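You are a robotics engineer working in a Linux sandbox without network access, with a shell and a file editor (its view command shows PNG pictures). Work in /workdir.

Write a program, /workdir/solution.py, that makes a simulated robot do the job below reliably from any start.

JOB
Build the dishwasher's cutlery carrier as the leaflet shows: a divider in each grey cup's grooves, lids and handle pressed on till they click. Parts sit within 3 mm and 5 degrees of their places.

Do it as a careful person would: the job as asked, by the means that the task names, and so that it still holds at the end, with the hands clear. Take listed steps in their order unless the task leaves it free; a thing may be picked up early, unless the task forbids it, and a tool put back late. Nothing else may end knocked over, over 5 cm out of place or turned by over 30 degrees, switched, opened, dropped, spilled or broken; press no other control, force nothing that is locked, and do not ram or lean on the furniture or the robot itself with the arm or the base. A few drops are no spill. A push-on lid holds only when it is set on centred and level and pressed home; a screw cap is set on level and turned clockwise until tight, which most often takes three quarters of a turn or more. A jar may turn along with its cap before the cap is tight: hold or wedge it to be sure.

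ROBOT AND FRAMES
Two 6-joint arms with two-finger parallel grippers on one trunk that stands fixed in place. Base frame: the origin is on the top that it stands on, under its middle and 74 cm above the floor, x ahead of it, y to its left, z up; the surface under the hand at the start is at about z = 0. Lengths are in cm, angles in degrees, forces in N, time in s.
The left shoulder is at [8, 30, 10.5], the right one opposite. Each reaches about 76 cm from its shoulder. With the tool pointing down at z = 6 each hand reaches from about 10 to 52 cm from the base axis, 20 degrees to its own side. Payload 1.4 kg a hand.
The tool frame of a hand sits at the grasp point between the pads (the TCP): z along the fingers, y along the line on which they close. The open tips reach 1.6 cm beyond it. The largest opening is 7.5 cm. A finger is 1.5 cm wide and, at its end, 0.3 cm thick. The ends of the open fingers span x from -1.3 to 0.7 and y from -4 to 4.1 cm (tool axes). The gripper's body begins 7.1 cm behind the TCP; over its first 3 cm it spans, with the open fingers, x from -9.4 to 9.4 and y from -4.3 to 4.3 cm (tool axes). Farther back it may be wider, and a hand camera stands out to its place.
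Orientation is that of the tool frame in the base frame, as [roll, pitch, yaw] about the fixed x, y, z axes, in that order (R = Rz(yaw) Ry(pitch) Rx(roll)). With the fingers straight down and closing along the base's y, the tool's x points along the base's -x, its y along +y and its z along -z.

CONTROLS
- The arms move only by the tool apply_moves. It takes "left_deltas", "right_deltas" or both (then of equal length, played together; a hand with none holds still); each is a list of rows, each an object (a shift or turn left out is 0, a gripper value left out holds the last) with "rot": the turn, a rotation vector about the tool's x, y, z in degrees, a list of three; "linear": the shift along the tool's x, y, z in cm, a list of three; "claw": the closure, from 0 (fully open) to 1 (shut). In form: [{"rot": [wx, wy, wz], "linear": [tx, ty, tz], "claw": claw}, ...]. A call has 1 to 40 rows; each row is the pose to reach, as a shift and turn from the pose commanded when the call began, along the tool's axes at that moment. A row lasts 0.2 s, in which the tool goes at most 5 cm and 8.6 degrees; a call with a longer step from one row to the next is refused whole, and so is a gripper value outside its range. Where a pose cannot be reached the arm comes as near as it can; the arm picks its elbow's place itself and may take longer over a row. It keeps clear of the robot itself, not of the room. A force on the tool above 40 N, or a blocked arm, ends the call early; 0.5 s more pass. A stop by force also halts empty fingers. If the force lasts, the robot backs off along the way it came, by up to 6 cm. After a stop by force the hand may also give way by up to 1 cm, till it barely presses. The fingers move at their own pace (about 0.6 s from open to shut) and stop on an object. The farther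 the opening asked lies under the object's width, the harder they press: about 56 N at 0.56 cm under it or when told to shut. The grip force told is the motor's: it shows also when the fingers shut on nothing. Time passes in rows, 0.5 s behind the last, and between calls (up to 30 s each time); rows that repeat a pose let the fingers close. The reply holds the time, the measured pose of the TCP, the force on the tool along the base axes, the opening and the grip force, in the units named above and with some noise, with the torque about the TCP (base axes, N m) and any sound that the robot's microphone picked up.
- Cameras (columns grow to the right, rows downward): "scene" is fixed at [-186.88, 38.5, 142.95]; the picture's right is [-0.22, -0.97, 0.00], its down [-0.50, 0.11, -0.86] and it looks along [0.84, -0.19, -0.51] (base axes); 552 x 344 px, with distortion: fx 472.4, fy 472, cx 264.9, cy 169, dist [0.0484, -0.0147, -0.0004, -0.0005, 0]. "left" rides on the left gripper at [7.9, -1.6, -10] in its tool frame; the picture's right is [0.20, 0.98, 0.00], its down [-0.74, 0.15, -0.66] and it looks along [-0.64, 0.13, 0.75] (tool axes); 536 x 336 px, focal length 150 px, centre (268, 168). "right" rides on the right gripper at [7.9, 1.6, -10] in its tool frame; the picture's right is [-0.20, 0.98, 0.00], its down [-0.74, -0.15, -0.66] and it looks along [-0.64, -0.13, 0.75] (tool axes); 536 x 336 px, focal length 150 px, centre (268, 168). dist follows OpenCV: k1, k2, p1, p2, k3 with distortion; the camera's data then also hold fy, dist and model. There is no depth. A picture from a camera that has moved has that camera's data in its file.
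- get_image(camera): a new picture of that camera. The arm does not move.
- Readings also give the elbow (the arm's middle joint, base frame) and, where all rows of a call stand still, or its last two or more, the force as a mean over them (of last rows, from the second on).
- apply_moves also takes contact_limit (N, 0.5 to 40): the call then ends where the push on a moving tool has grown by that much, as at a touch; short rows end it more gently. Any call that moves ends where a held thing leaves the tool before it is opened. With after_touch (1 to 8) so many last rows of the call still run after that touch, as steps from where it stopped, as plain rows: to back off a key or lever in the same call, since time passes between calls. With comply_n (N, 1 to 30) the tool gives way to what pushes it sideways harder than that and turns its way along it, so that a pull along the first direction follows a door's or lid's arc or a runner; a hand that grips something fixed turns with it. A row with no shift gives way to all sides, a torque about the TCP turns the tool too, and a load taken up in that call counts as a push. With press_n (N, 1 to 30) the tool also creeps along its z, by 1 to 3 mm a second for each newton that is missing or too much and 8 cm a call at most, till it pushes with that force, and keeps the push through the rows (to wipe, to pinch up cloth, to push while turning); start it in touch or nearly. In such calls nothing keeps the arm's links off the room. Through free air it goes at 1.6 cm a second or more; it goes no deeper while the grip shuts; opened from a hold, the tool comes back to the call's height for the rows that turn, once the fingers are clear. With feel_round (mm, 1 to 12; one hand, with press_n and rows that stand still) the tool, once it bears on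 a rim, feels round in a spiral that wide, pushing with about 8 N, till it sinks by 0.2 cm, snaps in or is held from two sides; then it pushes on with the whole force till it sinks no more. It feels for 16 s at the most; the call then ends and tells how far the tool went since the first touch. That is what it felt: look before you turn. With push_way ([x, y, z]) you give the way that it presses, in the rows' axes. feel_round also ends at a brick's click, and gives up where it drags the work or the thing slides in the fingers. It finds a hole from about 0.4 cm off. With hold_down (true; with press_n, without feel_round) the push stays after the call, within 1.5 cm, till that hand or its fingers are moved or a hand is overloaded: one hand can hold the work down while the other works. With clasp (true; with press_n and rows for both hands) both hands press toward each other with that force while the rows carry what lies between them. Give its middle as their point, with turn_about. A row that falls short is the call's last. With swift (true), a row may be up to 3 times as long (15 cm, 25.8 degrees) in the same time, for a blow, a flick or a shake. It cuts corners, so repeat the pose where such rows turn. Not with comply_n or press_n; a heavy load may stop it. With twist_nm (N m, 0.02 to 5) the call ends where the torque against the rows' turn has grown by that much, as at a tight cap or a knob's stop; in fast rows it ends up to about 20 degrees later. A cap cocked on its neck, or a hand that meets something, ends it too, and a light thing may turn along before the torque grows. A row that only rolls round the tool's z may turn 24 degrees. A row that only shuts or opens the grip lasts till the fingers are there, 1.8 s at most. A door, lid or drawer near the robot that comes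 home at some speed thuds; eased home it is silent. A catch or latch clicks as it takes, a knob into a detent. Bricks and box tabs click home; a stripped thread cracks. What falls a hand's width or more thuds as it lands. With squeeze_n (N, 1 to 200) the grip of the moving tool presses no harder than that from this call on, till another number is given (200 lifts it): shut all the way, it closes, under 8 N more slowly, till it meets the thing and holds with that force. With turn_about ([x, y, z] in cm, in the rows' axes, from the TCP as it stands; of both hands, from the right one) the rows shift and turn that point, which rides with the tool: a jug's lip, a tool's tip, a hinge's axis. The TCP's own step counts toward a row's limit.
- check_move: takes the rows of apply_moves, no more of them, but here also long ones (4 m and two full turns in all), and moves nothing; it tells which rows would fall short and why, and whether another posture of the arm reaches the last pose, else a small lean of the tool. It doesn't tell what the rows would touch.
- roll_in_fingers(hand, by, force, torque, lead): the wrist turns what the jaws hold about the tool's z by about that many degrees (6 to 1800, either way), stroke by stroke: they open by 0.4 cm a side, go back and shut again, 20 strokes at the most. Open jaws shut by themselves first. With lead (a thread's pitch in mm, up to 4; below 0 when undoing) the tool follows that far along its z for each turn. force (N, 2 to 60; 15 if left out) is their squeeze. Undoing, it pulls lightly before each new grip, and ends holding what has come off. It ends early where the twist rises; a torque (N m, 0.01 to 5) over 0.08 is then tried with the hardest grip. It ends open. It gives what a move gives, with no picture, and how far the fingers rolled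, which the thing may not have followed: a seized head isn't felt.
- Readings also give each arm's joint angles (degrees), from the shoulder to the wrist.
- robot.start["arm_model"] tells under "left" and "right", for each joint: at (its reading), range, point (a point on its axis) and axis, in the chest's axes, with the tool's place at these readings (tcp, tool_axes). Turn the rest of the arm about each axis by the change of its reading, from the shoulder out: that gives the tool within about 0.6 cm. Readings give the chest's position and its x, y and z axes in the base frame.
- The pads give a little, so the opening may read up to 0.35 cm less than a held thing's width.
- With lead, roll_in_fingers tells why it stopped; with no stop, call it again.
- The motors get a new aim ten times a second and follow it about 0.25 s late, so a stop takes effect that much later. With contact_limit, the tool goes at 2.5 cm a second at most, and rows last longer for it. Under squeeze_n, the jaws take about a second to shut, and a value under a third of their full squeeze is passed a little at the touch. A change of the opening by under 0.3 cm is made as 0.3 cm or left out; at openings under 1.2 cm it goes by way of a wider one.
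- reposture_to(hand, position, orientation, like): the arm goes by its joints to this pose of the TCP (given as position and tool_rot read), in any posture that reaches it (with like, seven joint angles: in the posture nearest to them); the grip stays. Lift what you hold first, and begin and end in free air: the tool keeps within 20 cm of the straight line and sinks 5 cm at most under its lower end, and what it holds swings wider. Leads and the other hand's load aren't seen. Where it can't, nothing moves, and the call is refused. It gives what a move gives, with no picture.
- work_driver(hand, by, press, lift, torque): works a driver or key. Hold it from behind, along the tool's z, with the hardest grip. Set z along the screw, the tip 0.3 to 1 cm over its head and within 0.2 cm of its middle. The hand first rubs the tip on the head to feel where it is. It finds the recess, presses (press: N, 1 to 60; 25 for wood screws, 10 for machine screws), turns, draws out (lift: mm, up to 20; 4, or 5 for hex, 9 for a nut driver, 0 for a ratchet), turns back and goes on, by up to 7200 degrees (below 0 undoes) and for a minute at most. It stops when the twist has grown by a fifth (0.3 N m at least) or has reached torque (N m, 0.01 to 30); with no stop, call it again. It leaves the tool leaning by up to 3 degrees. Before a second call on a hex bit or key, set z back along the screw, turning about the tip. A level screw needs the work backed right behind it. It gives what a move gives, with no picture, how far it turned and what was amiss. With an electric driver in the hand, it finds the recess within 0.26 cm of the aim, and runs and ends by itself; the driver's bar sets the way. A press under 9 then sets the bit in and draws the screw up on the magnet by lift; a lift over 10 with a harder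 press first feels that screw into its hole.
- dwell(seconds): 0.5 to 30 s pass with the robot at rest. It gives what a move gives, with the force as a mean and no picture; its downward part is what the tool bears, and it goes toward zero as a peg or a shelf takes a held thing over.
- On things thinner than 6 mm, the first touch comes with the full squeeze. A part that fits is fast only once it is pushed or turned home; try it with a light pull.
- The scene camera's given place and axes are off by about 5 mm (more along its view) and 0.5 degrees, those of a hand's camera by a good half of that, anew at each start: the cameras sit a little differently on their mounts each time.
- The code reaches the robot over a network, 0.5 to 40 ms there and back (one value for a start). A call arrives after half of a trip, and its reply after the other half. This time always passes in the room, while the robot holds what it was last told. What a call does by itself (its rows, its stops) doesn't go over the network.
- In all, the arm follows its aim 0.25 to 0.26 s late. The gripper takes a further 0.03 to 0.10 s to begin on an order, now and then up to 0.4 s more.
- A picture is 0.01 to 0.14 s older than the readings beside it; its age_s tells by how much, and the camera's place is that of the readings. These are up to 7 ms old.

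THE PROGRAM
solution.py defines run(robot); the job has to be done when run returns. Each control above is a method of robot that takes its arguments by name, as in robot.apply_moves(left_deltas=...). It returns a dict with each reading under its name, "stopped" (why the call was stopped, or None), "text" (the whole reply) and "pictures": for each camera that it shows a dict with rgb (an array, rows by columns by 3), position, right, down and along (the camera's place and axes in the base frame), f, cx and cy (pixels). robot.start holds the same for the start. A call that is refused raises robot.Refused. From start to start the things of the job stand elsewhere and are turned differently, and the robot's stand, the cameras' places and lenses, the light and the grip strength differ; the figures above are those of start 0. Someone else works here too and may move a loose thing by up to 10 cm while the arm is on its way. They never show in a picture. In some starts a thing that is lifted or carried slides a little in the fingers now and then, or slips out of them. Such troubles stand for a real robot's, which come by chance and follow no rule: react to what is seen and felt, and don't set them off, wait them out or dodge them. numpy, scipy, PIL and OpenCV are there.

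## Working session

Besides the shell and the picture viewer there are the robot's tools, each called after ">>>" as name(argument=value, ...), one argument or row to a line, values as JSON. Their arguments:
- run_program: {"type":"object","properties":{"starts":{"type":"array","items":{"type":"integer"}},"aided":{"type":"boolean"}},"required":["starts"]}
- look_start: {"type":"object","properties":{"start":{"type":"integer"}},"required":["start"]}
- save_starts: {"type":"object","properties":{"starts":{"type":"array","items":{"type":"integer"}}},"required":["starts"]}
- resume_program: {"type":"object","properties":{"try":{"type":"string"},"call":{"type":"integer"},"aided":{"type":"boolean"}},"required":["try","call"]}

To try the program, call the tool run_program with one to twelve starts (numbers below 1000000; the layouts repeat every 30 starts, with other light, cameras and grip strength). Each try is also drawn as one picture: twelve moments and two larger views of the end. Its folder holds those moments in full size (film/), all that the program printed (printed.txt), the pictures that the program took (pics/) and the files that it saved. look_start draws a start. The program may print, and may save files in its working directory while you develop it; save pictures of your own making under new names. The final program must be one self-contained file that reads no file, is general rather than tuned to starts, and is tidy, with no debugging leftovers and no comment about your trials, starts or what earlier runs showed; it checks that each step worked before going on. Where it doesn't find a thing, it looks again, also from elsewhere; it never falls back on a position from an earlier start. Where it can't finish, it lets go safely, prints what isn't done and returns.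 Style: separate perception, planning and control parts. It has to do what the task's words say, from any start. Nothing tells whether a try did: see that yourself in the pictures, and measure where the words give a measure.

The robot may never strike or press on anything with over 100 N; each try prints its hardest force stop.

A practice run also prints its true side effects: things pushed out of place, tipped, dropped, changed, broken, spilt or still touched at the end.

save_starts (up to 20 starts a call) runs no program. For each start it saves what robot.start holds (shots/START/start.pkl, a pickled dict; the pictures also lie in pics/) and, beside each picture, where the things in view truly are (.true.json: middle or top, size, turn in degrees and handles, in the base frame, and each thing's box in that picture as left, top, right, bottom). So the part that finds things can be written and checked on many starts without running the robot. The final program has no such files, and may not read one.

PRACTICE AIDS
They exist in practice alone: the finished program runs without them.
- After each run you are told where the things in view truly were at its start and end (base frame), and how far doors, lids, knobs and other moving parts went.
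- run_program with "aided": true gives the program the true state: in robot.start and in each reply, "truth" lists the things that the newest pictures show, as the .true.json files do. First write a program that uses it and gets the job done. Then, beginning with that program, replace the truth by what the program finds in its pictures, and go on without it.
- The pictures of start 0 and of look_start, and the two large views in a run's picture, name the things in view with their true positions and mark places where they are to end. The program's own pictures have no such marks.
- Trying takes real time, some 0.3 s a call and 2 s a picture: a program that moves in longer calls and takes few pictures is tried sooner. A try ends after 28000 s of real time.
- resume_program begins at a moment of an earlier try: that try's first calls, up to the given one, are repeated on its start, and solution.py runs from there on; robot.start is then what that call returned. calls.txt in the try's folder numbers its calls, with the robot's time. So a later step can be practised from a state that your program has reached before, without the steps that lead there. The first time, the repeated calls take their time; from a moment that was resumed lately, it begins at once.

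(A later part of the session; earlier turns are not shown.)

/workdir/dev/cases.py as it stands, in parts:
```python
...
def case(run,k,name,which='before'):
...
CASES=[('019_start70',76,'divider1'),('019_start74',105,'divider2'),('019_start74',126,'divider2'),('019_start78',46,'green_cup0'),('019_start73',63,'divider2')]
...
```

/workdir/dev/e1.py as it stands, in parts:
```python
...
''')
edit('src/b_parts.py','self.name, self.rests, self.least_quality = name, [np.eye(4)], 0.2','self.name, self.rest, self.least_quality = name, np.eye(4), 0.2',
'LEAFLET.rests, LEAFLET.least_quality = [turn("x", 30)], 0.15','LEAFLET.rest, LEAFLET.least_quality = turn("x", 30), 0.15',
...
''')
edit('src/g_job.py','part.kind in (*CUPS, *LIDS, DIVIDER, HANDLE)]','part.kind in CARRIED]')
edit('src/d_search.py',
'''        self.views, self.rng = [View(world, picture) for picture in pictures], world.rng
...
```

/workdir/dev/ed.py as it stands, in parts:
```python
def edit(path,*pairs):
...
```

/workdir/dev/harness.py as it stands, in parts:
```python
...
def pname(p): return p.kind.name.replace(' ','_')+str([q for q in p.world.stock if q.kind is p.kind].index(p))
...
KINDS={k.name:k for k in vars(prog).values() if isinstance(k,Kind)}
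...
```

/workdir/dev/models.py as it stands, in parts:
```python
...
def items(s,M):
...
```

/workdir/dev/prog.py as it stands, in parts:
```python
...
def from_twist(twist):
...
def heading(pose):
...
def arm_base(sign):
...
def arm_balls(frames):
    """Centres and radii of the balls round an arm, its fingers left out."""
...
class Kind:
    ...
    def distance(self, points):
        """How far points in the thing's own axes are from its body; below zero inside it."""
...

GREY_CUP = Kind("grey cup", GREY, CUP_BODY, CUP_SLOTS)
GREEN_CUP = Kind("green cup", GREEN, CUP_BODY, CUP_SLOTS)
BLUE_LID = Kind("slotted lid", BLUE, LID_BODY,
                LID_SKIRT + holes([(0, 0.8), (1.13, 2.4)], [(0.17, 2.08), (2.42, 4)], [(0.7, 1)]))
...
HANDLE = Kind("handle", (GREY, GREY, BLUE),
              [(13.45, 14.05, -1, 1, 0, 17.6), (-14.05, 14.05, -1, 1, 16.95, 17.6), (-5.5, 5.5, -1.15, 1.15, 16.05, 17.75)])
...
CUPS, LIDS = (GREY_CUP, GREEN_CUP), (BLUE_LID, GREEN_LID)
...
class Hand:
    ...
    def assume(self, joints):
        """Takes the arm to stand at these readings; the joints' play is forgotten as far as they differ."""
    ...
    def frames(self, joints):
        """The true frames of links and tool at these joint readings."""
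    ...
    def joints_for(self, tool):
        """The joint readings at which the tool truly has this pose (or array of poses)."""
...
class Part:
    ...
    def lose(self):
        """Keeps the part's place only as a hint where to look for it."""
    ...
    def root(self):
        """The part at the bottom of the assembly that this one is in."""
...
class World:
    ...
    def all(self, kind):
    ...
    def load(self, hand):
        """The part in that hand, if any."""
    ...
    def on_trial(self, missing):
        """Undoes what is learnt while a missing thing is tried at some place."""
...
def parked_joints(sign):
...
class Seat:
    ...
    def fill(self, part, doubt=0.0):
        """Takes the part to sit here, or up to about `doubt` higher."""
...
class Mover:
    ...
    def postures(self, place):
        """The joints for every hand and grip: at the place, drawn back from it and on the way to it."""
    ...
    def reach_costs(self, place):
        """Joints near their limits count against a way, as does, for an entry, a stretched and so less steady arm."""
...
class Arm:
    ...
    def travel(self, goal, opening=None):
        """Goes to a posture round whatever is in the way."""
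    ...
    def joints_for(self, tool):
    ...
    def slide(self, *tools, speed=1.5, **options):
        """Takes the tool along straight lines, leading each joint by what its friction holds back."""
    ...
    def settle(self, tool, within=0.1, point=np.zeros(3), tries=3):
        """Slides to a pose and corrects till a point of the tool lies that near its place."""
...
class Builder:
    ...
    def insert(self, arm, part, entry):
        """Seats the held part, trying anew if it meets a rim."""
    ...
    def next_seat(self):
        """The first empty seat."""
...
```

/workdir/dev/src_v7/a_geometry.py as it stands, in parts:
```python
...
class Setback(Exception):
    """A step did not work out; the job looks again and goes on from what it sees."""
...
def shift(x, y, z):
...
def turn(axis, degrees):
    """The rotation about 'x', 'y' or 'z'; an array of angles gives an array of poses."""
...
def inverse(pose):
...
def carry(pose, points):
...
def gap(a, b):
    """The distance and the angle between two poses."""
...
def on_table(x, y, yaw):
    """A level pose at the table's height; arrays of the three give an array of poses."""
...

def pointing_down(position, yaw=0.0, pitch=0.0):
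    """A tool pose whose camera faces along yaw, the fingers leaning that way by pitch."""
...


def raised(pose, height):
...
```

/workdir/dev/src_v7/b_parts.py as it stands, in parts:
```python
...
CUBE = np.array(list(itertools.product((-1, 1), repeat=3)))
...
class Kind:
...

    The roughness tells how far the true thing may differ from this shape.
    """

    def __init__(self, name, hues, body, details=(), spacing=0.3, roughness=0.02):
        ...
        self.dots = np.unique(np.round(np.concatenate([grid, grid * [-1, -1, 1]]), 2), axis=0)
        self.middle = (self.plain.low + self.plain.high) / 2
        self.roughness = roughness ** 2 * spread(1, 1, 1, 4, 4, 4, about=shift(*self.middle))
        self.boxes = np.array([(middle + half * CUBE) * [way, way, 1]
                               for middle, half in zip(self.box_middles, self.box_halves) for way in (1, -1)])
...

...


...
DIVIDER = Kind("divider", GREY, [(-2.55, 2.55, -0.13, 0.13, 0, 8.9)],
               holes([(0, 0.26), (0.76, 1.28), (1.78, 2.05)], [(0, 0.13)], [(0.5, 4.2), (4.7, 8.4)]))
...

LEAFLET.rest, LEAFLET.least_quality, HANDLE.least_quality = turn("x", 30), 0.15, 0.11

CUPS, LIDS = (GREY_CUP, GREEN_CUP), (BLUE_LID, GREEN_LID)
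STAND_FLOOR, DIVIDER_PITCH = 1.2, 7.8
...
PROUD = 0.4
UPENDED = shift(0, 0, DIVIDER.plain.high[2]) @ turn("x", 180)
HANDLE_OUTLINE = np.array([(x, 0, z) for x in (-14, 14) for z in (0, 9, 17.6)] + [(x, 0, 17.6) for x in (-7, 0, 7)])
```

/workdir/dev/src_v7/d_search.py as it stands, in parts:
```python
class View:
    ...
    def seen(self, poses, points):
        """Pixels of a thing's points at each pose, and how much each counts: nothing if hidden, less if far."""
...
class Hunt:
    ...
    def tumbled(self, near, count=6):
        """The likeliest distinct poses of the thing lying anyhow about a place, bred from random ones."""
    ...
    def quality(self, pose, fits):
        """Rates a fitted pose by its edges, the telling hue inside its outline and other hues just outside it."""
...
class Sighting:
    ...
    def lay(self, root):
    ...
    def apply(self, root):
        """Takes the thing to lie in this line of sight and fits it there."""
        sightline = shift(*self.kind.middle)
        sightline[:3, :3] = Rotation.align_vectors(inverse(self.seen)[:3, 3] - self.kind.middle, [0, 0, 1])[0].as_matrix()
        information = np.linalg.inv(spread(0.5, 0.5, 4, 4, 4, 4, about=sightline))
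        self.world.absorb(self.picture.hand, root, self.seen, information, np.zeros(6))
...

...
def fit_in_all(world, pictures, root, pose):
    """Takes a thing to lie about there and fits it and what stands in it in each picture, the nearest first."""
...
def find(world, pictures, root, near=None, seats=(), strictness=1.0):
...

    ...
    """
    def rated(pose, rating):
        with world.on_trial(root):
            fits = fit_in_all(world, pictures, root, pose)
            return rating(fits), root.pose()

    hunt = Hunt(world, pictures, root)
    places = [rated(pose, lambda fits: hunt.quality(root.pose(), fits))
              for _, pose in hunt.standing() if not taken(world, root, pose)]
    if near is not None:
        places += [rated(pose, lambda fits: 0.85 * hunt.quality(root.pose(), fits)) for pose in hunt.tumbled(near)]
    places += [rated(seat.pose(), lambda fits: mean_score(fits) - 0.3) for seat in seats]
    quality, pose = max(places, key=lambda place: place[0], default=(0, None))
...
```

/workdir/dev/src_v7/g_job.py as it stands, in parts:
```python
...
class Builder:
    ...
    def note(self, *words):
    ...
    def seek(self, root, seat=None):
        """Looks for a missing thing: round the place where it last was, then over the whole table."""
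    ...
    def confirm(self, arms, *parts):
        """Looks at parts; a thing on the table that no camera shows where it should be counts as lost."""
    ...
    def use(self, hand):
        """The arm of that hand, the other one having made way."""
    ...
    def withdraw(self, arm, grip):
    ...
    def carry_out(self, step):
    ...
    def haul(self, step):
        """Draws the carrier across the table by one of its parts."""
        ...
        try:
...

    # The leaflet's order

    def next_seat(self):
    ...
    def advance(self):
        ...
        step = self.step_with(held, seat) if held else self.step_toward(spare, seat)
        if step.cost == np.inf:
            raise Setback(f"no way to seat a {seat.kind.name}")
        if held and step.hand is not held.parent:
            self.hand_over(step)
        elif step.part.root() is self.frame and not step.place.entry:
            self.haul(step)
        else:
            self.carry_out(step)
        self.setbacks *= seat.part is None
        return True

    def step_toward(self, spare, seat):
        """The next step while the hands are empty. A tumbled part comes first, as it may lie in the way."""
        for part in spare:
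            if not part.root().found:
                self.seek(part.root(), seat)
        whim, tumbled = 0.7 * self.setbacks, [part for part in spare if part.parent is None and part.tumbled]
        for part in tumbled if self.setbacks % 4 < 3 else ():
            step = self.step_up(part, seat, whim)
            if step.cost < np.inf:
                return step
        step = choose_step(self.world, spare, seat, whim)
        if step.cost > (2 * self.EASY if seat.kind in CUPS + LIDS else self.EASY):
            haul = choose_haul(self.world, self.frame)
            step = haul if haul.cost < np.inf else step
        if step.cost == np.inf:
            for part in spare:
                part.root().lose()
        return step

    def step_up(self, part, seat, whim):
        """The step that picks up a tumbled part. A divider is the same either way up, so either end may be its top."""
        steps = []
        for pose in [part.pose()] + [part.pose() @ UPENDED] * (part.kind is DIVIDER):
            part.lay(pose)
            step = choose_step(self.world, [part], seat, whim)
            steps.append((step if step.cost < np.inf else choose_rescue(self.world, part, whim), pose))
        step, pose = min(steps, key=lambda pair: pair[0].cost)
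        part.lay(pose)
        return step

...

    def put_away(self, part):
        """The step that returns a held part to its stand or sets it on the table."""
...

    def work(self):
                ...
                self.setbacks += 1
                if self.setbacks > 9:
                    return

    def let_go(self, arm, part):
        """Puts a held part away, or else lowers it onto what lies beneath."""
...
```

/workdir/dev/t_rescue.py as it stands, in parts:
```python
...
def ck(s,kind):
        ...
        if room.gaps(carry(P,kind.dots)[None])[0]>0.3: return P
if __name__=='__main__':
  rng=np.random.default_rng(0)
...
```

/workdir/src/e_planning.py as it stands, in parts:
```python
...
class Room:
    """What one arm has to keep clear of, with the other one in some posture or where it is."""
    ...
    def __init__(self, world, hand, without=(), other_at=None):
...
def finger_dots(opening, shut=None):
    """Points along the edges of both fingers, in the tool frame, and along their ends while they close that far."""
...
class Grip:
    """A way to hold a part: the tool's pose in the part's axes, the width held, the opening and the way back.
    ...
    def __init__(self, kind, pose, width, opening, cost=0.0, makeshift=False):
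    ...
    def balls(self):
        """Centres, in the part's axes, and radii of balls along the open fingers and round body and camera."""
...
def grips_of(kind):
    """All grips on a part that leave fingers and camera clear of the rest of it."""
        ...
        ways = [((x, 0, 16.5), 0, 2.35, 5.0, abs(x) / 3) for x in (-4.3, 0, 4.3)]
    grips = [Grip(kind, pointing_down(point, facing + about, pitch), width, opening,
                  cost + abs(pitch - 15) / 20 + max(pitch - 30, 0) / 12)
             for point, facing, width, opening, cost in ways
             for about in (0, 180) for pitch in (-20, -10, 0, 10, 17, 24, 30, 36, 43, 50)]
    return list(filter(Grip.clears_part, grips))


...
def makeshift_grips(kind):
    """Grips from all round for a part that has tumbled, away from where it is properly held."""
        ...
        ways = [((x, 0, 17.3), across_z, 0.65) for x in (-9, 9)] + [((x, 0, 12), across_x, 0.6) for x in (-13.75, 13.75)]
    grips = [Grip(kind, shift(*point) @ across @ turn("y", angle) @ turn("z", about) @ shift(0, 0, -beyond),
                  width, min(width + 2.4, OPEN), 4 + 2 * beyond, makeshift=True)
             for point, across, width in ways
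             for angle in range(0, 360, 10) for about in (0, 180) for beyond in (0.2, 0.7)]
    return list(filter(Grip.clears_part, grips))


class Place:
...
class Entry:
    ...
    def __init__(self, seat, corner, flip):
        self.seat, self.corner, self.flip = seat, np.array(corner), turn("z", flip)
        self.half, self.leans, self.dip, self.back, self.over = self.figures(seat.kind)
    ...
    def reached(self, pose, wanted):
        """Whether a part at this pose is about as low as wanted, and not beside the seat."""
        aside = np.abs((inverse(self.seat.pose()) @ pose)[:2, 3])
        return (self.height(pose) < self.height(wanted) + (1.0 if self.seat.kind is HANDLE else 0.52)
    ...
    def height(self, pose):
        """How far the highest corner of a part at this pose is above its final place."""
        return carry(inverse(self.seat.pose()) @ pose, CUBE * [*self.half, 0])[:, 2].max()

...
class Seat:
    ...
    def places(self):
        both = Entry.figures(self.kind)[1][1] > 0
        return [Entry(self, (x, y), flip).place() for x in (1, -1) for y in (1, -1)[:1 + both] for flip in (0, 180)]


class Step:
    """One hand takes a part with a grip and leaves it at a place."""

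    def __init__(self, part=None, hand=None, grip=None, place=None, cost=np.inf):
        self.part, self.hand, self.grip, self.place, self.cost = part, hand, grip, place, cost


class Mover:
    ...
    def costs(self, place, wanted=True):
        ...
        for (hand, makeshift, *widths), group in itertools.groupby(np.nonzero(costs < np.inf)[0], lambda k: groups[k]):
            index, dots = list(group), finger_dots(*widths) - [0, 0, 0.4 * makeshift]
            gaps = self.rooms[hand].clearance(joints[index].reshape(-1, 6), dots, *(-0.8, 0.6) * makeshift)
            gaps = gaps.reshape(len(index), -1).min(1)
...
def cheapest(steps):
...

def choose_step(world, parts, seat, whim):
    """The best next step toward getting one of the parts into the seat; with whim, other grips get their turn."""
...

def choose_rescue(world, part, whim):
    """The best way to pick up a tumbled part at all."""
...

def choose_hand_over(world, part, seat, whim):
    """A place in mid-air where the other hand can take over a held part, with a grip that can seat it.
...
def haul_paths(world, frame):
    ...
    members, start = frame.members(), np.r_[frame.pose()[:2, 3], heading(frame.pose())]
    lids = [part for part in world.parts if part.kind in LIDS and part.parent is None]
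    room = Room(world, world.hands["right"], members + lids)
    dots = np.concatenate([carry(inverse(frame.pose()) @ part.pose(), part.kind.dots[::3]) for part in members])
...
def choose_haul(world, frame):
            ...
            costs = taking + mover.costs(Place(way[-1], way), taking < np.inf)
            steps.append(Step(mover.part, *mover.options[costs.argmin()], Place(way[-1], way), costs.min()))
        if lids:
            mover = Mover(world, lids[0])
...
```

```bash
cd /workdir; python3 - <<'E'
import sys; sys.path.insert(0,'dev')
from ed import edit
edit('src/b_parts.py',
'''        self.middle = (self.plain.low + self.plain.high) / 2
''','''        self.middle = (self.plain.low + self.plain.high) / 2
        self.upended, self.ends = shift(*2 * self.middle) @ turn("x", 180), [np.eye(4)]
''',
'''UPENDED = shift(0, 0, DIVIDER.plain.high[2]) @ turn("x", 180)
''','',
'''HANDLE.least_quality = turn("x", 30), 0.15, 0.11
''','''HANDLE.least_quality = turn("x", 30), 0.15, 0.11
DIVIDER.ends.append(DIVIDER.upended)
''',
'''    The roughness tells how far the true thing may differ from this shape.
''','''    The roughness tells how far the true thing may differ from this shape. Its ends are the ways up that look alike.
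''')
edit('src/d_search.py',
'''    def rated(pose, rating):
        with world.on_trial(root):
            fits = fit_in_all(world, pictures, root, pose)
            return rating(fits), root.pose()
''','''    def rated(pose, rating):
        with world.on_trial(root):
            fits = fit_in_all(world, pictures, root, pose)
            return rating(fits), root.pose()

    def lying(pose):
        return rated(pose, lambda fits: 0.85 * hunt.quality(root.pose(), fits))
''',
'''        places += [rated(pose, lambda fits: 0.85 * hunt.quality(root.pose(), fits)) for pose in hunt.tumbled(near)]
''','''        places += map(lying, hunt.tumbled(near))
        places += [lying(pose @ root.kind.upended) for _, pose in sorted(places, key=lambda place: -place[0])[:2]]
''')
edit('src/e_planning.py',
'''    grips = [Grip(kind, pointing_down(point, facing + about, pitch), width, opening,
                  cost + abs(pitch - 15) / 20 + max(pitch - 30, 0) / 12)
             for point, facing, width, opening, cost in ways
''','''    grips = [Grip(kind, end @ pointing_down(point, facing + about, pitch), width, opening,
                  cost + abs(pitch - 15) / 20 + max(pitch - 30, 0) / 12)
             for point, facing, width, opening, cost in ways for end in kind.ends
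''',
'''    grips = [Grip(kind, shift(*point) @ across @ turn("y", angle)''','''    grips = [Grip(kind, end @ shift(*point) @ across @ turn("y", angle)''',
'''             for point, across, width in ways
''','''             for point, across, width in ways for end in kind.ends
''',
'''self.seat, self.corner, self.flip = seat, np.array(corner), turn("z", flip)''','''self.seat, self.corner, self.flip = seat, np.array(corner), flip''',
'''(inverse(self.seat.pose()) @ pose)[:2, 3])''','''(inverse(self.seat.pose()) @ pose @ self.flip)[:2, 3])''',
'''carry(inverse(self.seat.pose()) @ pose, CUBE''','''carry(inverse(self.seat.pose()) @ pose @ self.flip, CUBE''',
'''        return [Entry(self, (x, y), flip).place() for x in (1, -1) for y in (1, -1)[:1 + both] for flip in (0, 180)]
''','''        return [Entry(self, (x, y), end @ turn("z", yaw)).place()
                for x in (1, -1) for y in (1, -1)[:1 + both] for end in self.kind.ends for yaw in (0, 180)]
''',
'''finger_dots(*widths) - [0, 0, 0.4 * makeshift]''','''finger_dots(*widths) - [0, 0, 1.1 * makeshift]''',
'''*(-0.8, 0.6) * makeshift)''','''*(-0.1, 0.6) * makeshift)''',
('def choose_rescue(','def choose_hand_over('),'''def choose_rescue(world, part, whim, pose=None):
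    """The best way to pick up a part at all, where it is or if it lay at that pose."""
    proper, pose = grips_of(part.kind), part.pose() if pose is None else pose
    grips = [grip for grip in proper + makeshift_grips(part.kind) if carry(pose, grip.balls[0])[:, 2].min() > -1.2]
    mover = Mover(world, part, whim=whim, grips=grips)
    return cheapest(Step(part, hand, grip, cost=cost + 6 * (not any(map(grip.clears, proper))))
                    for cost, (hand, grip) in zip(mover.costs(Place(pose)) + mover.grip_costs, mover.options) if cost < np.inf)


def choose_drag(world, part, whim):
    """A way to draw a tumbled part, the fingertips pressed on its upper face, to where it can be picked up."""
    kind, pose = part.kind, part.pose()
    axis = np.abs(pose[2, :3]).argmax()
    normal, half = np.eye(3)[axis] * np.sign(pose[2, axis]), kind.plain.high[axis] - kind.middle[axis]
    face = shift(*kind.middle + half * normal) @ facing(normal)
    mover = Mover(world, part, whim=whim, grips=[
        Grip(kind, face @ pointing_down((0, 0, 0), yaw, pitch) @ shift(0, 0, -1.5), 3.0, 3.0, pitch / 20, makeshift=True)
        for yaw in range(0, 360, 20) for pitch in (0, 12, 24)])
    x, y, z = (pose @ face)[:3, 3]
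    flat = shift(x, y, 2 * half) @ inverse(facing((pose @ face)[:3, 2])) @ shift(-x, -y, -z) @ pose
    moves = world.rng.uniform(-1, 1, (500, 3)) * [13, 13, 110] * world.rng.uniform(0.3, 1, (500, 1))
    ways = on_table(*(np.linspace(0, 1, 9)[:, None, None] * moves + [x, y, 0]).T) @ shift(-x, -y, 0)
    roominess = mover.room.gaps(carry(ways[:, -1] @ flat, kind.dots))
    steps = []
    for k in np.argsort(np.linalg.norm(moves * [1, 1, 0.05], axis=1) / 10 - roominess)[:150]:
        gaps = mover.room.gaps(carry(ways[k] @ pose, kind.dots))
        if len(steps) < 12 and roominess[k] > 0.5 and gaps.min() > min(gaps[0], 0) - 0.3:
            place = Place(ways[k, -1] @ pose, ways[k] @ pose)
            costs = mover.taking + mover.costs(place, mover.taking < np.inf)
            if costs.min() < np.inf:
                afterwards = min(choose_rescue(world, part, whim, ways[k, -1] @ flat).cost, 30) - roominess[k]
                steps.append(Step(part, *mover.options[costs.argmin()], place, costs.min() + afterwards))
    return cheapest(steps)


''')
edit('src/a_geometry.py','''def pointing_down(''','''def facing(direction):
    """The smallest rotation that takes the z axis to a direction."""
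    pose = np.eye(4)
    pose[:3, :3] = Rotation.align_vectors(direction, [0, 0, 1])[0].as_matrix()
    return pose


def pointing_down(''')
edit('src/d_search.py','''        sightline = shift(*self.kind.middle)
        sightline[:3, :3] = Rotation.align_vectors(inverse(self.seen)[:3, 3] - self.kind.middle, [0, 0, 1])[0].as_matrix()
''','''        sightline = shift(*self.kind.middle) @ facing(inverse(self.seen)[:3, 3] - self.kind.middle)
''')
E
cat dev/ed.py; grep -n "facing" src/*.py
```

```text
def edit(path,*pairs):
    path='/workdir/'+path; s=open(path).read()
    for a,b in zip(pairs[::2],pairs[1::2]):
        if isinstance(a,tuple):
            assert s.count(a[0])==1,(path,'start',s.count(a[0]),a[0]); i=s.index(a[0]); j=s.index(a[1],i+1) if a[1] else len(s); s=s[:i]+b+s[j:]
        else:
            assert s.count(a)==1,(path,s.count(a),a); s=s.replace(a,b)
    open(path,'w').write(s)
src/a_geometry.py:96:def facing(direction):
src/c_perception.py:106:        facing = ((eye - solid.points) * solid.outward > 0).sum(1)
src/c_perception.py:107:        index = np.nonzero(np.where(solid.convex, facing > 0, facing == 2))[0]
src/d_search.py:64:            facing = ((eyes - points) * outward > 0.05).any(2)
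src/d_search.py:65:            weights = view.seen(poses, points)[1] * self.breadth(view, poses) * facing / (facing.sum(1, keepdims=True) + 1)
src/d_search.py:164:        sightline = shift(*self.kind.middle) @ facing(inverse(self.seen)[:3, 3] - self.kind.middle)
src/e_planning.py:174:    grips = [Grip(kind, end @ pointing_down(point, facing + about, pitch), width, opening,
src/e_planning.py:176:             for point, facing, width, opening, cost in ways for end in kind.ends
src/e_planning.py:425:    face = shift(*kind.middle + half * normal) @ facing(normal)
src/e_planning.py:430:    flat = shift(x, y, 2 * half) @ inverse(facing((pose @ face)[:3, 2])) @ shift(-x, -y, -z) @ pose
```

```bash
cd /workdir; sed -i 's/def facing(/def aimed(/; ' src/a_geometry.py; sed -i 's/@ facing(/@ aimed(/; s/inverse(facing(/inverse(aimed(/' src/d_search.py src/e_planning.py; python3 - <<'E'
import sys; sys.path.insert(0,'dev')
from ed import edit
edit('src/e_planning.py',
'''    def __init__(self, part=None, hand=None, grip=None, place=None, cost=np.inf):
        self.part, self.hand, self.grip, self.place, self.cost = part, hand, grip, place, cost
''','''    def __init__(self, part=None, hand=None, grip=None, place=None, cost=np.inf, drags=False):
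        self.part, self.hand, self.grip, self.place, self.cost, self.drags = part, hand, grip, place, cost, drags
''',
'''    """One hand takes a part with a grip and leaves it at a place."""''','''    """One hand takes a part with a grip and carries or drags it to a place; with no place, it keeps hold."""''',
'''place, costs.min() + afterwards))''','''place, costs.min() + afterwards, drags=True))''',
'''Place(way[-1], way), costs.min()))
        if lids:''','''Place(way[-1], way), costs.min(), drags=True))
        if lids:''')
edit('src/g_job.py',
'''    # The leaflet's order
''','''    def drag(self, step):
        """Draws a tumbled part into the open under the fingertips; where it ends up has to be seen."""
        arm, part, grip = self.use(step.hand), step.part, step.grip
        self.note("drag", part.kind.name, step.hand.side, step.cost, part.pose()[:3, 3], step.place.pose[:3, 3], gap(part.pose(), step.place.pose)[1])
        arm.travel(arm.joints_for(part.pose() @ grip.pose @ grip.back), grip.opening)
        self.confirm([arm], part)
        motions = step.place.way @ inverse(step.place.way[0])
        tool = part.pose() @ grip.pose
        try:
            arm.settle(raised(tool, 0.6), 0.2, tries=2)
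            arm.slide(*motions @ raised(tool, -0.7), speed=0.8, contact_limit=20)
        finally:
            part.lay(arm.hand.pose() @ inverse(grip.pose))
            part.lose()
            self.withdraw(arm, grip)
        self.setbacks += 1

    # The leaflet's order
''',
('''        if step.cost == np.inf:
            raise Setback(f"no way to seat''','''    def put_away('''),
'''        if step.cost == np.inf:
            if held:
                self.let_go(self.arms[held.parent], held)
            raise Setback(f"no way to seat a {seat.kind.name}")
        if held and step.hand is not held.parent:
            self.hand_over(step)
        elif not step.drags:
            self.carry_out(step)
        elif step.part.root() is self.frame:
            self.haul(step)
        else:
            self.drag(step)
        self.setbacks *= seat.part is None
        return True

    def step_toward(self, spare, seat):
        """The next step while the hands are empty. A tumbled part comes first, as it may lie in the way."""
        for part in spare:
            if not part.root().found:
                self.seek(part.root(), seat)
        whim, tumbled = 0.7 * self.setbacks, [part for part in spare if part.parent is None and part.tumbled]
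        standing = [part for part in spare if part not in tumbled]
        step = first_possible([lambda: cheapest(self.step_up(part, seat, whim) for part in tumbled),
                               lambda: self.step_on(standing, seat, whim) if standing else Step(),
                               lambda: cheapest(choose_rescue(self.world, part, whim) for part in standing if self.setbacks)])
        if step.cost == np.inf:
            for part in spare:
                part.root().lose()
        return step

    def step_on(self, parts, seat, whim):
        """The step that takes one of the parts toward the seat or, if that is awkward, the carrier to a handier place."""
        step = choose_step(self.world, parts, seat, whim)
        if step.cost > (2 * self.EASY if seat.kind in CUPS + LIDS else self.EASY):
            return first_possible([lambda: choose_haul(self.world, self.frame), lambda: step])
        return step

    def step_up(self, part, seat, whim):
        """The step that picks up a tumbled part, or draws it into the open if it is hard to get at."""
        step = first_possible([lambda: choose_step(self.world, [part], seat, whim), lambda: choose_rescue(self.world, part, whim)])
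        if step.cost > 12 + whim or self.setbacks % 3 == 0 < self.setbacks:
            return first_possible([lambda: choose_drag(self.world, part, whim), lambda: step])
        return step

    def step_with(self, part, seat):
        """The next step with a part in hand: on to its seat if the grip allows, else to a fresh grip."""
        whim = 0.7 * self.setbacks
        seat_it = functools.partial(choose_step, self.world, [part], seat, whim)
        hand_over = functools.partial(choose_hand_over, self.world, part, seat, whim)
        put_away = functools.partial(self.put_away, part)
        if part.parent.grip.makeshift:
            return first_possible([put_away, hand_over] if part.kind in CUPS else [hand_over, put_away])
        if self.setbacks % 3 == 2:
            return first_possible([put_away, seat_it, hand_over])
        return first_possible([seat_it, hand_over, put_away] if part in self.racks else [seat_it, put_away, hand_over])

''',
'''                if self.setbacks > 9:
                    return
''','''            if self.setbacks > 12:
                return
''')
edit('src/e_planning.py','''def choose_step(''','''def first_possible(planners):
    return next((step for planner in planners if (step := planner()).cost < np.inf), Step())


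def choose_step(''')
E
python3 dev/build.py; cd dev; cat > t_c2.py <<'E'
from cases import *
for c in CASES:
    w,part=case(*c); t0=time.time(); r=choose_rescue(w,part,0); t1=time.time(); d=choose_drag(w,part,0)
    print(c,'rescue %.1f'%r.cost,r.grip and r.grip.pose[:3,3],'%.1fs'%(t1-t0),'drag %.1f'%d.cost,d.place and (carry(part.pose(),part.kind.middle[None])[0],carry(d.place.pose,part.kind.middle[None])[0],round(gap(part.pose(),d.place.pose)[1]),d.hand.side),'%.1fs'%(time.time()-t1))
E
python3 t_c2.py
```

```text
('019_start70', 76, 'divider1') rescue inf None 0.5s drag inf None 0.3s
('019_start74', 105, 'divider2') rescue 6.4 [-0.    0.69  7.58] 0.1s drag 6.6 (array([ 35.41, -27.58,   1.09]), array([ 30.36, -25.61,   1.09]), 20, 'right') 2.2s
('019_start74', 126, 'divider2') rescue 6.4 [-0.   0.7  7.7] 0.1s drag 4.6 (array([ 35.18, -28.05,   1.19]), array([ 29.73, -21.63,   1.19]), 61, 'right') 2.3s
('019_start78', 46, 'green_cup0') rescue inf None 1.2s drag inf None 0.8s
('019_start73', 63, 'divider2') rescue 6.5 [0.  0.7 3. ] 0.3s drag 6.1 (array([ 42.34, -17.94,   1.34]), array([ 34.04, -12.99,   1.34]), 44, 'right') 2.5s
```

```bash
cd /workdir/dev; cat > t_c3.py <<'E'
from cases import *
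import inspect
src=inspect.getsource(choose_drag).replace("    steps = []\n","    steps = []; print('  taking',(mover.taking<np.inf).sum(),'reach',(mover.reach_costs(Place(pose))<np.inf).sum(),'roomy',(roominess>.5).sum(),'gap0',mover.room.gaps(carry(pose,kind.dots)[None])); G=np.array([mover.room.gaps(carry(w@pose,kind.dots)).min() for w in ways]); print('  path gaps of roomy',np.sort(G[roominess>.5])[::-1][:8])\n")
exec(src)
for c in CASES[0],CASES[3]:
    w,part=case(*c); print(c); d=choose_drag(w,part,0)
    for p in w.parts: print(pname(p),p.pose()[:2,3],'%.0f'%heading(p.pose()),end='; ')
E
python3 t_c3.py
```

```text
('019_start70', 76, 'divider1')
  taking 20 reach 25 roomy 3 gap0 [0.09]
  path gaps of roomy [-0.09 -0.1  -0.44]
frame0 [ 22.18 -10.45] 86; green_cup0 [ 21.59 -19.74] 87; mesh_lid0 [ 45.56 -16.99] 92; slotted_lid0 [ 37.01 -25.81] 99; slotted_lid1 [ 41.02 -44.49] 78; slotted_lid2 [ 42.46 -35.21] 88; divider_stand0 [ 33.24 -53.36] 2; divider0 [ 25.41 -53.64] 2; divider1 [ 41.29 -39.49] 91; divider2 [ 41.   -53.08] 2; handle_stand0 [ 33.08 -65.33] 3; handle0 [ 33.01 -65.32] 3; leaflet0 [ 52.67 -35.29] 91; grey_cup0 [ 21.95 -13.55] 86; grey_cup1 [22.8 -1.2] 86; grey_cup2 [22.34 -7.3 ] 86; ('019_start78', 46, 'green_cup0')
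  taking 41 reach 46 roomy 0 gap0 [0.07]
  path gaps of roomy []
frame0 [27.7   1.02] 96; green_cup0 [38.29 -9.33] -5; mesh_lid0 [43.41 13.55] 90; slotted_lid0 [ 40.63 -14.03] 98; slotted_lid1 [43.39  4.09] 100; slotted_lid2 [41.25 -4.73] 81; divider_stand0 [ 33.54 -22.53] -1; divider0 [ 25.79 -22.42] -1; divider1 [ 33.55 -22.54] -1; divider2 [ 41.32 -22.62] -0; handle_stand0 [ 28.29 -33.1 ] 10; handle0 [ 28.3  -33.07] 10; leaflet0 [52.08 -7.82] 96; grey_cup0 [27.36  4.12] 96; grey_cup1 [26.79 10.25] 96; grey_cup2 [28.01 -2.06] 96; 
```

```bash
cd /workdir; python3 - <<'E'
import sys; sys.path.insert(0,'dev')
from ed import edit
edit('src/e_planning.py',
('    moves = world.rng.uniform(-1, 1, (500, 3))','def choose_hand_over('),
'''    moves = world.rng.uniform(-1, 1, (2500, 3)) * [22, 22, 110] * world.rng.uniform(0.3, 1, (2500, 1))
    ways = on_table(*(np.linspace(0, 1, 9)[:, None, None] * moves + [x, y, 0]).T) @ shift(-x, -y, 0)
    ways = ways[(ways[:, -1] @ flat @ face)[:, 0, 3] > 12]
    roominess = mover.room.gaps(carry(ways[:, -1] @ flat, kind.dots[::3]))
    solid, steps = Room(world, mover.room.hand, [part, *loose_lids(world)]), []
    for k in np.argsort(np.linalg.norm(ways[:, -1, :2] @ [x, y, 0, 1] - [x, y], axis=1) / 6 - roominess)[:250]:
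        swept, place = carry(ways[k] @ pose, kind.dots), Place(ways[k, -1] @ pose, ways[k] @ pose)
        if len(steps) < 15 and roominess[k] > 0.3 and np.diff(np.minimum(solid.gaps(swept), 0)).min() > -0.2:
            costs = mover.taking + mover.costs(place, mover.taking < np.inf) - 3 * np.minimum(mover.room.gaps(swept), 0).sum()
            if costs.min() < np.inf:
                afterwards = min(choose_rescue(world, part, whim, ways[k, -1] @ flat).cost, 30) - roominess[k]
                steps.append(Step(part, *mover.options[costs.argmin()], place, costs.min() + afterwards, drags=True))
    return cheapest(steps)


''',
'''    lids = [part for part in world.parts if part.kind in LIDS and part.parent is None]
''','''    lids = loose_lids(world)
''',
'''def choose_drag(''','''def loose_lids(world):
    return [part for part in world.parts if part.kind in LIDS and part.parent is None]


def choose_drag(''')
E
python3 dev/build.py; cd dev; python3 t_c2.py
cat > gen_rest.py <<'E'
"""resting poses of dropped parts, by quasi-static settling"""
from t_rescue import *
def settle(w,part,P,rng):
    kind=part.kind; others=[p for p in w.parts if p is not part and np.linalg.norm((p.pose()-P)[:2,3])<32]
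    pts=np.r_[kind.dots,kind.plain.points[::3]]; com=kind.middle*[1,1,1.45 if kind is HANDLE else .9 if kind in CUPS else .65 if kind in LIDS else 1]
    room=Room(w,w.hands['left'],[part]); room.FAR=0.3; room.things=[(p.kind,np.float32(inverse(p.pose()))) for p in others]
    foreign=np.concatenate([carry(p.pose(),p.kind.plain.points[::2]) for p in others])
    def free(Ps):
        W=carry(Ps,pts); ok=(W[...,2].min(1)>-0.01)
        if ok.any(): ok[ok]=room.gaps(W[ok])>0.02
        c=carry(Ps[0],kind.middle[None])[0]; F=foreign[np.linalg.norm(foreign-c,axis=1)<np.linalg.norm(kind.middle-kind.plain.low)+1.5]
        if ok.any() and len(F): ok[ok]=kind.distance(carry(inverse(Ps[ok]),F).reshape(-1,3)).reshape(ok.sum(),-1).min(1)>0.02
        return ok
    while free(raised(P,-.12)[None])[0]: P=raised(P,-.12)
    R=np.linalg.norm(kind.middle-kind.plain.low); C=shift(*com); stuck=0
    for it in range(400):
        s=rng.choice([.06,.15,.3]); tw=rng.normal(0,s,(60,6)); M=np.tile(np.eye(4),(60,1,1)); M[:,:3,:3]=Rotation.from_rotvec(tw[:,3:]/R*1.5).as_matrix()
        Ps=P@C@M@inverse(C); d=tw[:,:3]*[1,1,.5]; d[:,2]=-abs(d[:,2]); Ps[:,:3,3]+=d; gain=-d[:,2]-0.12*np.linalg.norm(d[:,:2],axis=1)
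        Ps,gain=Ps[gain>0],gain[gain>0]
        ok=free(Ps) if len(Ps) else np.zeros(0,bool)
        if ok.any(): P=Ps[ok][gain[ok].argmax()]; stuck=0
        else: stuck+=1
        if stuck>25: break
    return P
if __name__=='__main__':
    rng=np.random.default_rng(int(sys.argv[1])); res=[]
    for s in (35,36,38,43,45,46,51,55):
      for name,n in (('grey cup',1),('green cup',2),('divider',4),('slotted lid',1),('handle',1)):
        for k in range(n):
            b=ck(s,name); w=b.world; seat=b.next_seat()
            parts=[p for p in w.stock if p.kind is seat.kind and all(p is not o.part for o in b.seats)]; part=parts[rng.integers(len(parts))]
            a=part.pose()[:3,3]; xy=(a+rng.uniform(0,.85)**1.5*(seat.pose()[:3,3]-a))[:2]+rng.normal(0,2.5,2)
            P=shift(*xy,32)@turn('z',heading(part.pose())+rng.normal(0,20))@from_twist(np.r_[0,0,0,rng.normal(0,.7,2),0])@shift(*-part.kind.middle)
            P=settle(w,part,P,rng); res.append((s,name,w.stock.index(part),P))
    pickle.dump(res,open(f'rest_{sys.argv[1]}.pkl','wb'))
E
(time python3 gen_rest.py 0) 2>&1 | tail -3 & python3 gen_rest.py 1; wait
```

```text
('019_start70', 76, 'divider1') rescue inf None 0.5s drag 5.0 (array([ 45.74, -39.41,   0.87]), array([ 26.95, -41.81,   0.87]), 16, 'right') 4.3s
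('019_start74', 105, 'divider2') rescue 6.4 [-0.    0.69  7.58] 0.1s drag 6.0 (array([ 35.41, -27.58,   1.09]), array([ 30.07, -25.24,   1.09]), 15, 'right') 2.4s
('019_start74', 126, 'divider2') rescue 6.4 [-0.   0.7  7.7] 0.1s drag 4.6 (array([ 35.18, -28.05,   1.19]), array([ 30.85, -20.79,   1.19]), 48, 'right') 2.6s
('019_start78', 46, 'green_cup0') rescue inf None 1.1s drag 34.3 (array([ 37.23, -14.21,   4.65]), array([ 39.26, -13.29,   4.65]), 5, 'right') 3.1s
('019_start73', 63, 'divider2') rescue 6.5 [0.  0.7 3. ] 0.3s drag 5.5 (array([ 42.34, -17.94,   1.34]), array([ 33.5 , -12.96,   1.34]), 35, 'right') 3.4s
real	0m36.100s
user	0m35.405s
sys	0m0.372s
```

```bash
cd /workdir/dev; cat > t_rest.py <<'E'
from t_rescue import *
from gen_rest import settle
def play(s,name,i,P,verbose=False):
    b=ck(s,name); w=b.world; seat=b.next_seat(); part=w.stock[i]; rng=np.random.default_rng(0)
    for h in w.hands.values(): h.assume(parked_joints(h.sign))
    if P[2,2]>.995 and P[2,3]<.2: P=on_table(*P[:2,3],heading(P))
    part.lay(P); b.setbacks=1; txt=''
    for hop in range(9):
        held=part.parent in b.arms
        st=b.step_with(part,seat) if held else b.step_up(part,seat,.7*b.setbacks)
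        if st.cost==np.inf: return txt+'!'
        if st.drags: txt+='~' if st.cost<25 else '%'; part.lay(settle(w,part,raised(st.place.pose,1.5),rng)); b.setbacks+=1
        elif st.place is None or held and st.hand is not part.parent:
            txt+=st.hand.side[0]+('m' if st.grip.makeshift else 's'); part.put(st.hand,inverse(st.grip.pose),np.eye(6)*1e-4); st.hand.grip=st.grip
        else: return txt+('D' if st.place.entry and st.place.entry.seat is seat else 'P')
    return txt+'?'
if __name__=='__main__':
    R=pickle.load(open(f'rest_{sys.argv[1]}.pkl','rb')); out_={}; t0=time.time()
    for n,(s,name,i,P) in enumerate(R):
        if len(sys.argv)>2 and name not in sys.argv[2]: continue
        c=carry(P,KINDS[name].middle[None])[0]; a=np.abs(P[2,:3]).argmax()
        out_.setdefault(name,[]).append(f"{n}:{'xyz'[a]}{'-' if a==2 and P[2,2]<0 else ''}{np.degrees(np.arccos(min(1,abs(P[2,a])))):.0f}h{c[2]:.0f}={play(s,name,i,P)}")
    for k,v in out_.items(): print(k,sum(x[-1] in 'DP' for x in v),'/',len(v),' '.join(v))
    print(time.time()-t0)
E
timeout 570 python3 t_rest.py 0 > /tmp/r0.txt 2>&1 & timeout 570 python3 t_rest.py 1 > /tmp/r1.txt 2>&1; wait; cat /tmp/r0.txt /tmp/r1.txt
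```

```text
grey cup 7 / 8 0:x0h3=%%~rmP 9:z26h6=D 18:x0h3=~~~rmP 27:x0h3=! 36:y0h4=rmlmrsD 45:x0h3=lmP 54:y0h4=rmlsD 63:z0h5=D
green cup 16 / 16 1:y0h4=rmlsP 2:y32h5=rmlsP 10:y0h5=lmrsD 11:x0h3=~lmP 19:z0h5=P 20:x0h3=~lmP 28:z38h6=D 29:y0h4=lmrsD 37:z-11h5=rmlmP 38:y17h6=~lmrsP 46:x10h4=rmP 47:y0h5=lmrsD 55:y36h15=P 56:x7h4=~lmP 64:z0h5=D 65:y20h6=D
divider 17 / 32 3:y11h2=rmlsD 4:y0h1=! 5:y0h0=~rmlsD 6:y0h0=rmlsD 12:z33h5=! 13:y9h1=rmlsD 14:z36h6=! 15:y1h11=lmrsD 21:y41h3=rmlsD 22:y15h1=! 23:y32h1=! 24:x34h2=! 30:y30h3=! 31:z2h5=~rmlsD 32:y3h1=~rmlsD 33:y0h11=lmrsD 39:y9h1=! 40:y0h0=rmlsD 41:y33h3=~rmlsD 42:y20h2=rmlsD 48:y10h1=rmlsD 49:y13h1=! 50:z19h5=! 51:z33h5=~rmlsD 57:y0h1=rmlsD 58:x38h2=! 59:z33h5=! 60:y0h0=~rmlsD 66:y9h1=%! 67:y12h1=! 68:y0h1=! 69:y26h2=rmlsD
slotted lid 8 / 8 7:z0h1=D 16:z0h1=D 25:z31h2=D 34:z0h1=P 43:z0h1=P 52:z0h11=D 61:z18h2=D 70:z0h1=D
handle 8 / 8 8:y3h2=rmlsD 17:y3h2=rmlsD 26:y41h7=D 35:z-0h9=rmlsD 44:y9h3=rmlsD 53:y7h3=rmlsD 62:y0h1=rmlsD 71:y5h2=rmlsD
300.64167308807373
grey cup 8 / 8 0:x22h4=~rmP 9:z0h5=D 18:x5h4=lmP 27:z18h6=D 36:z0h5=D 45:y0h5=rmlsD 54:x0h3=~rmP 63:y0h5=lmrsD
green cup 16 / 16 1:z13h6=D 2:z10h6=D 10:y27h15=rmlmrsD 11:x8h4=~rmP 19:y0h5=rmlmrsD 20:x0h3=lmP 28:x20h4=~~~rmlmrsD 29:z8h6=D 37:x16h5=~~~rmP 38:z0h5=D 46:x0h3=~lmP 47:z13h6=P 55:z0h5=D 56:x0h3=rmP 64:x8h4=~lmP 65:x0h3=~rmP
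divider 25 / 32 3:y0h0=~rmlsD 4:y0h0=~rmlsD 5:y9h1=rmlsD 6:y0h0=rmlsD 12:y16h1=~rmlsD 13:z33h5=! 14:y8h11=rmlsD 15:y0h0=! 21:y25h2=rmlsD 22:y34h3=! 23:x48h11=rmlsD 24:x32h2=rmlsD 30:z34h5=! 31:x5h4=! 32:y0h0=~rmlsD 33:y9h1=rmlsD 39:y0h0=rmlsD 40:y10h1=rmlsD 41:y24h2=rmlsD 42:y23h2=rmlsD 48:y0h0=! 49:z0h4=D 50:y14h2=rmlsD 51:y17h1=! 57:z33h4=rmlsD 58:z11h5=rslsD 59:y0h0=rmlsD 60:y33h3=rmlsD 66:y15h1=~rmlsD 67:y39h3=rmlsD 68:y0h0=~rmlsD 69:z13h5=~~~lmrsD
slotted lid 8 / 8 7:z0h1=D 16:z0h1=D 25:x13h3=rmlmrsD 34:z-0h1=rmlsD 43:z0h1=P 52:z0h11=D 61:z0h1=D 70:z0h1=P
handle 8 / 8 8:y11h3=rmlsD 17:y6h3=rmlsD 26:y4h2=rmlsD 35:z14h9=D 44:y7h3=rmlsD 53:y5h2=rmlsD 62:z7h9=D 71:y6h3=rmlsD
303.4870879650116
```

```bash
cd /workdir/dev; python3 - <<'E'
from ed import edit
edit('dev/t_rest.py',"        if st.cost==np.inf: return txt+'!'\n","""        if st.cost==np.inf:
            others=[p for p in w.all(DIVIDER) if p is not part and p.parent.kind is DIVIDER_STAND]
            if part.kind is DIVIDER and others and not held:
                for p in others: b.next_seat().fill(p)
                seat=b.next_seat(); txt+='+'; continue
            if verbose: return b,part
            return txt+'!'
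""")
E
timeout 570 python3 t_rest.py 0 divider > /tmp/r0.txt 2>&1 & timeout 570 python3 t_rest.py 1 divider > /tmp/r1.txt 2>&1; wait; cat /tmp/r0.txt /tmp/r1.txt | tr ' ' '\n' | grep -E '\+|!|%' | tr '\n' ' '
```

```text
4:y0h1=+! 12:z33h5=+! 14:z36h6=+! 22:y15h1=+! 23:y32h1=+! 24:x34h2=+! 30:y30h3=+! 39:y9h1=+rmlsD 49:y13h1=+! 50:z19h5=+! 58:x38h2=+! 59:z33h5=+! 66:y9h1=%+~~~rmls! 67:y12h1=+! 68:y0h1=+! 13:z33h5=+! 15:y0h0=+~rmlsD 22:y34h3=+rmls! 30:z34h5=+! 31:x5h4=+! 48:y0h0=+! 51:y17h1=+! 
```

```bash
cd /workdir/dev; cat > t_rest2.py <<'E'
from t_rest import *
import inspect
ims=[]
for f,n in eval(sys.argv[1]):
    s,name,i,P=pickle.load(open(f'rest_{f}.pkl','rb'))[n]; r=play(s,name,i,P,True)
    if isinstance(r,str): print(f,n,r); continue
    b,part=r; w=b.world; pose=part.pose(); c=carry(pose,part.kind.middle[None])[0]
    G=[g for g in grips_of(part.kind)+makeshift_grips(part.kind) if carry(pose,g.balls[0])[:,2].min()>-1.2]; m=Mover(w,part,grips=G); pl=Place(pose); rc=m.reach_costs(pl); J=m.postures(pl); rows=[]
    for k in np.nonzero(rc<np.inf)[0]:
        h,g=m.options[k]; R=m.rooms[h]; fr=h.frames(J[k]); cen,rad=arm_balls(fr); dots=carry(fr[-1],finger_dots(g.opening,g.width)-[0,0,1.1])
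        rows.append((R.gaps(cen,rad).min(),(cen[...,2]-rad).min()-.6,R.gaps(dots).min(),dots[...,2].min()+.1,(np.linalg.norm(cen[:,13:]-arm_base(h.sign)[:3,3],axis=2)-rad[13:]).min()-7,g.width))
    rows=np.array(rows).reshape(-1,6); print(f,n,'held' if part.parent else '',c,'reach',len(rows),'best body,floor,fingers,tips,base,w',rows[rows[:,:5].min(1).argmax()] if len(rows) else '')
    im=np.full((240,240,3),255,np.uint8)
    def px(p): return np.int32(120+np.c_[-(p[:,1]-c[1]),-(p[:,0]-c[0])]*6)
    for p in sorted(w.parts,key=lambda p:p is part):
        for box in carry(p.pose(),p.kind.boxes): cv2.polylines(im,[cv2.convexHull(px(box))],True,(0,0,255) if p is part else [(0,130,200),(90,90,90),(0,160,0),(255,0,0)][p.kind.box_hues[0]],1)
    cv2.circle(im,tuple(px(np.array([[6,-30.]]))[0]),24,(0,0,0),2); cv2.putText(im,f'{f}/{n}',(3,15),0,.5,(0,0,0),1); ims.append(im)
ims+=[ims[0]*0]*(-len(ims)%5); cv2.imwrite('m.png',np.vstack([np.hstack(ims[k:k+5]) for k in range(0,len(ims),5)]))
E
python3 t_rest2.py "[(0,n) for n in (4,12,14,22,23,24,30,49,50,58,59,66,67,68)]+[(1,n) for n in (13,22,30,31,48,51)]"
```

```text
0 4  [ 25.72 -39.12   1.35] reach 136 best body,floor,fingers,tips,base,w [0.73 4.37 0.13 1.42 7.63 5.1 ]
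0 12  [ 21.24 -15.48   4.54] reach 260 best body,floor,fingers,tips,base,w [ 2.53 10.68 -0.12  6.94  4.52  5.1 ]
0 14  [ 22.22 -23.54   5.8 ] reach 288 best body,floor,fingers,tips,base,w [ 4.   10.4  -0.11  9.01  1.61  0.27]
0 22  [ 31.98 -25.27   0.76] reach 44 best body,floor,fingers,tips,base,w [-1.36  3.86 -0.15 -0.03 12.1   5.1 ]
0 23  [ 20.37 -45.78   1.49] reach 21 best body,floor,fingers,tips,base,w [-1.81 -1.02 -0.59  1.2   4.56  0.27]
0 24  [ 23.82 -38.15   2.19] reach 42 best body,floor,fingers,tips,base,w [1.61 3.   0.1  2.89 7.46 0.27]
0 30  [ 33.57 -25.96   2.65] reach 295 best body,floor,fingers,tips,base,w [ 0.16  8.22  0.01  2.89 15.59  5.1 ]
0 49  [ 26.23 -13.77   0.69] reach 75 best body,floor,fingers,tips,base,w [ 0.18  2.31 -0.15 -0.08  7.64  5.1 ]
0 50  [ 18.17 -17.15   4.97] reach 225 best body,floor,fingers,tips,base,w [ 1.41 11.1  -0.11  6.98 29.24  0.27]
0 58  [ 27.54 -38.54   2.08] reach 41 best body,floor,fingers,tips,base,w [-1.53  4.39 -0.64  2.37  6.04  0.27]
0 59  [ 28.33 -31.66   4.6 ] reach 204 best body,floor,fingers,tips,base,w [ 1.24  9.04 -0.11  6.95 11.86  5.1 ]
0 66 held [24.94 38.31 21.64] reach 48 best body,floor,fingers,tips,base,w [ 4.   10.96  4.   24.65 10.42  0.27]
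0 67  [ 32.69 -33.2    0.67] reach 71 best body,floor,fingers,tips,base,w [ 0.29  3.98 -0.06  0.02 10.72  5.1 ]
0 68  [ 28.61 -50.98   1.35] reach 82 best body,floor,fingers,tips,base,w [-0.2   3.95  0.15  0.99 11.02  5.1 ]
1 13  [21.63 -9.31  4.55] reach 245 best body,floor,fingers,tips,base,w [ 0.37  0.46 -0.13  1.67  4.2   0.27]
1 22 held [25.11 38.95 22.13] reach 54 best body,floor,fingers,tips,base,w [ 4.   11.02  4.   25.05 11.02  0.27]
1 30  [21.7  -3.69  4.52] reach 246 best body,floor,fingers,tips,base,w [ 0.76  9.3  -0.12  7.29 11.36  5.1 ]
1 31  [ 34.21 -25.88   3.78] reach 57 best body,floor,fingers,tips,base,w [ 0.01  4.28 -0.26  1.96 13.52  0.27]
1 48  [25.83 -7.3   0.13] reach 93 best body,floor,fingers,tips,base,w [-0.52  1.   -0.14  0.14 12.33  5.1 ]
1 51  [ 26.68 -10.63   0.86] reach 27 best body,floor,fingers,tips,base,w [-1.67  5.18 -0.15  0.08 11.01  5.1 ]
```

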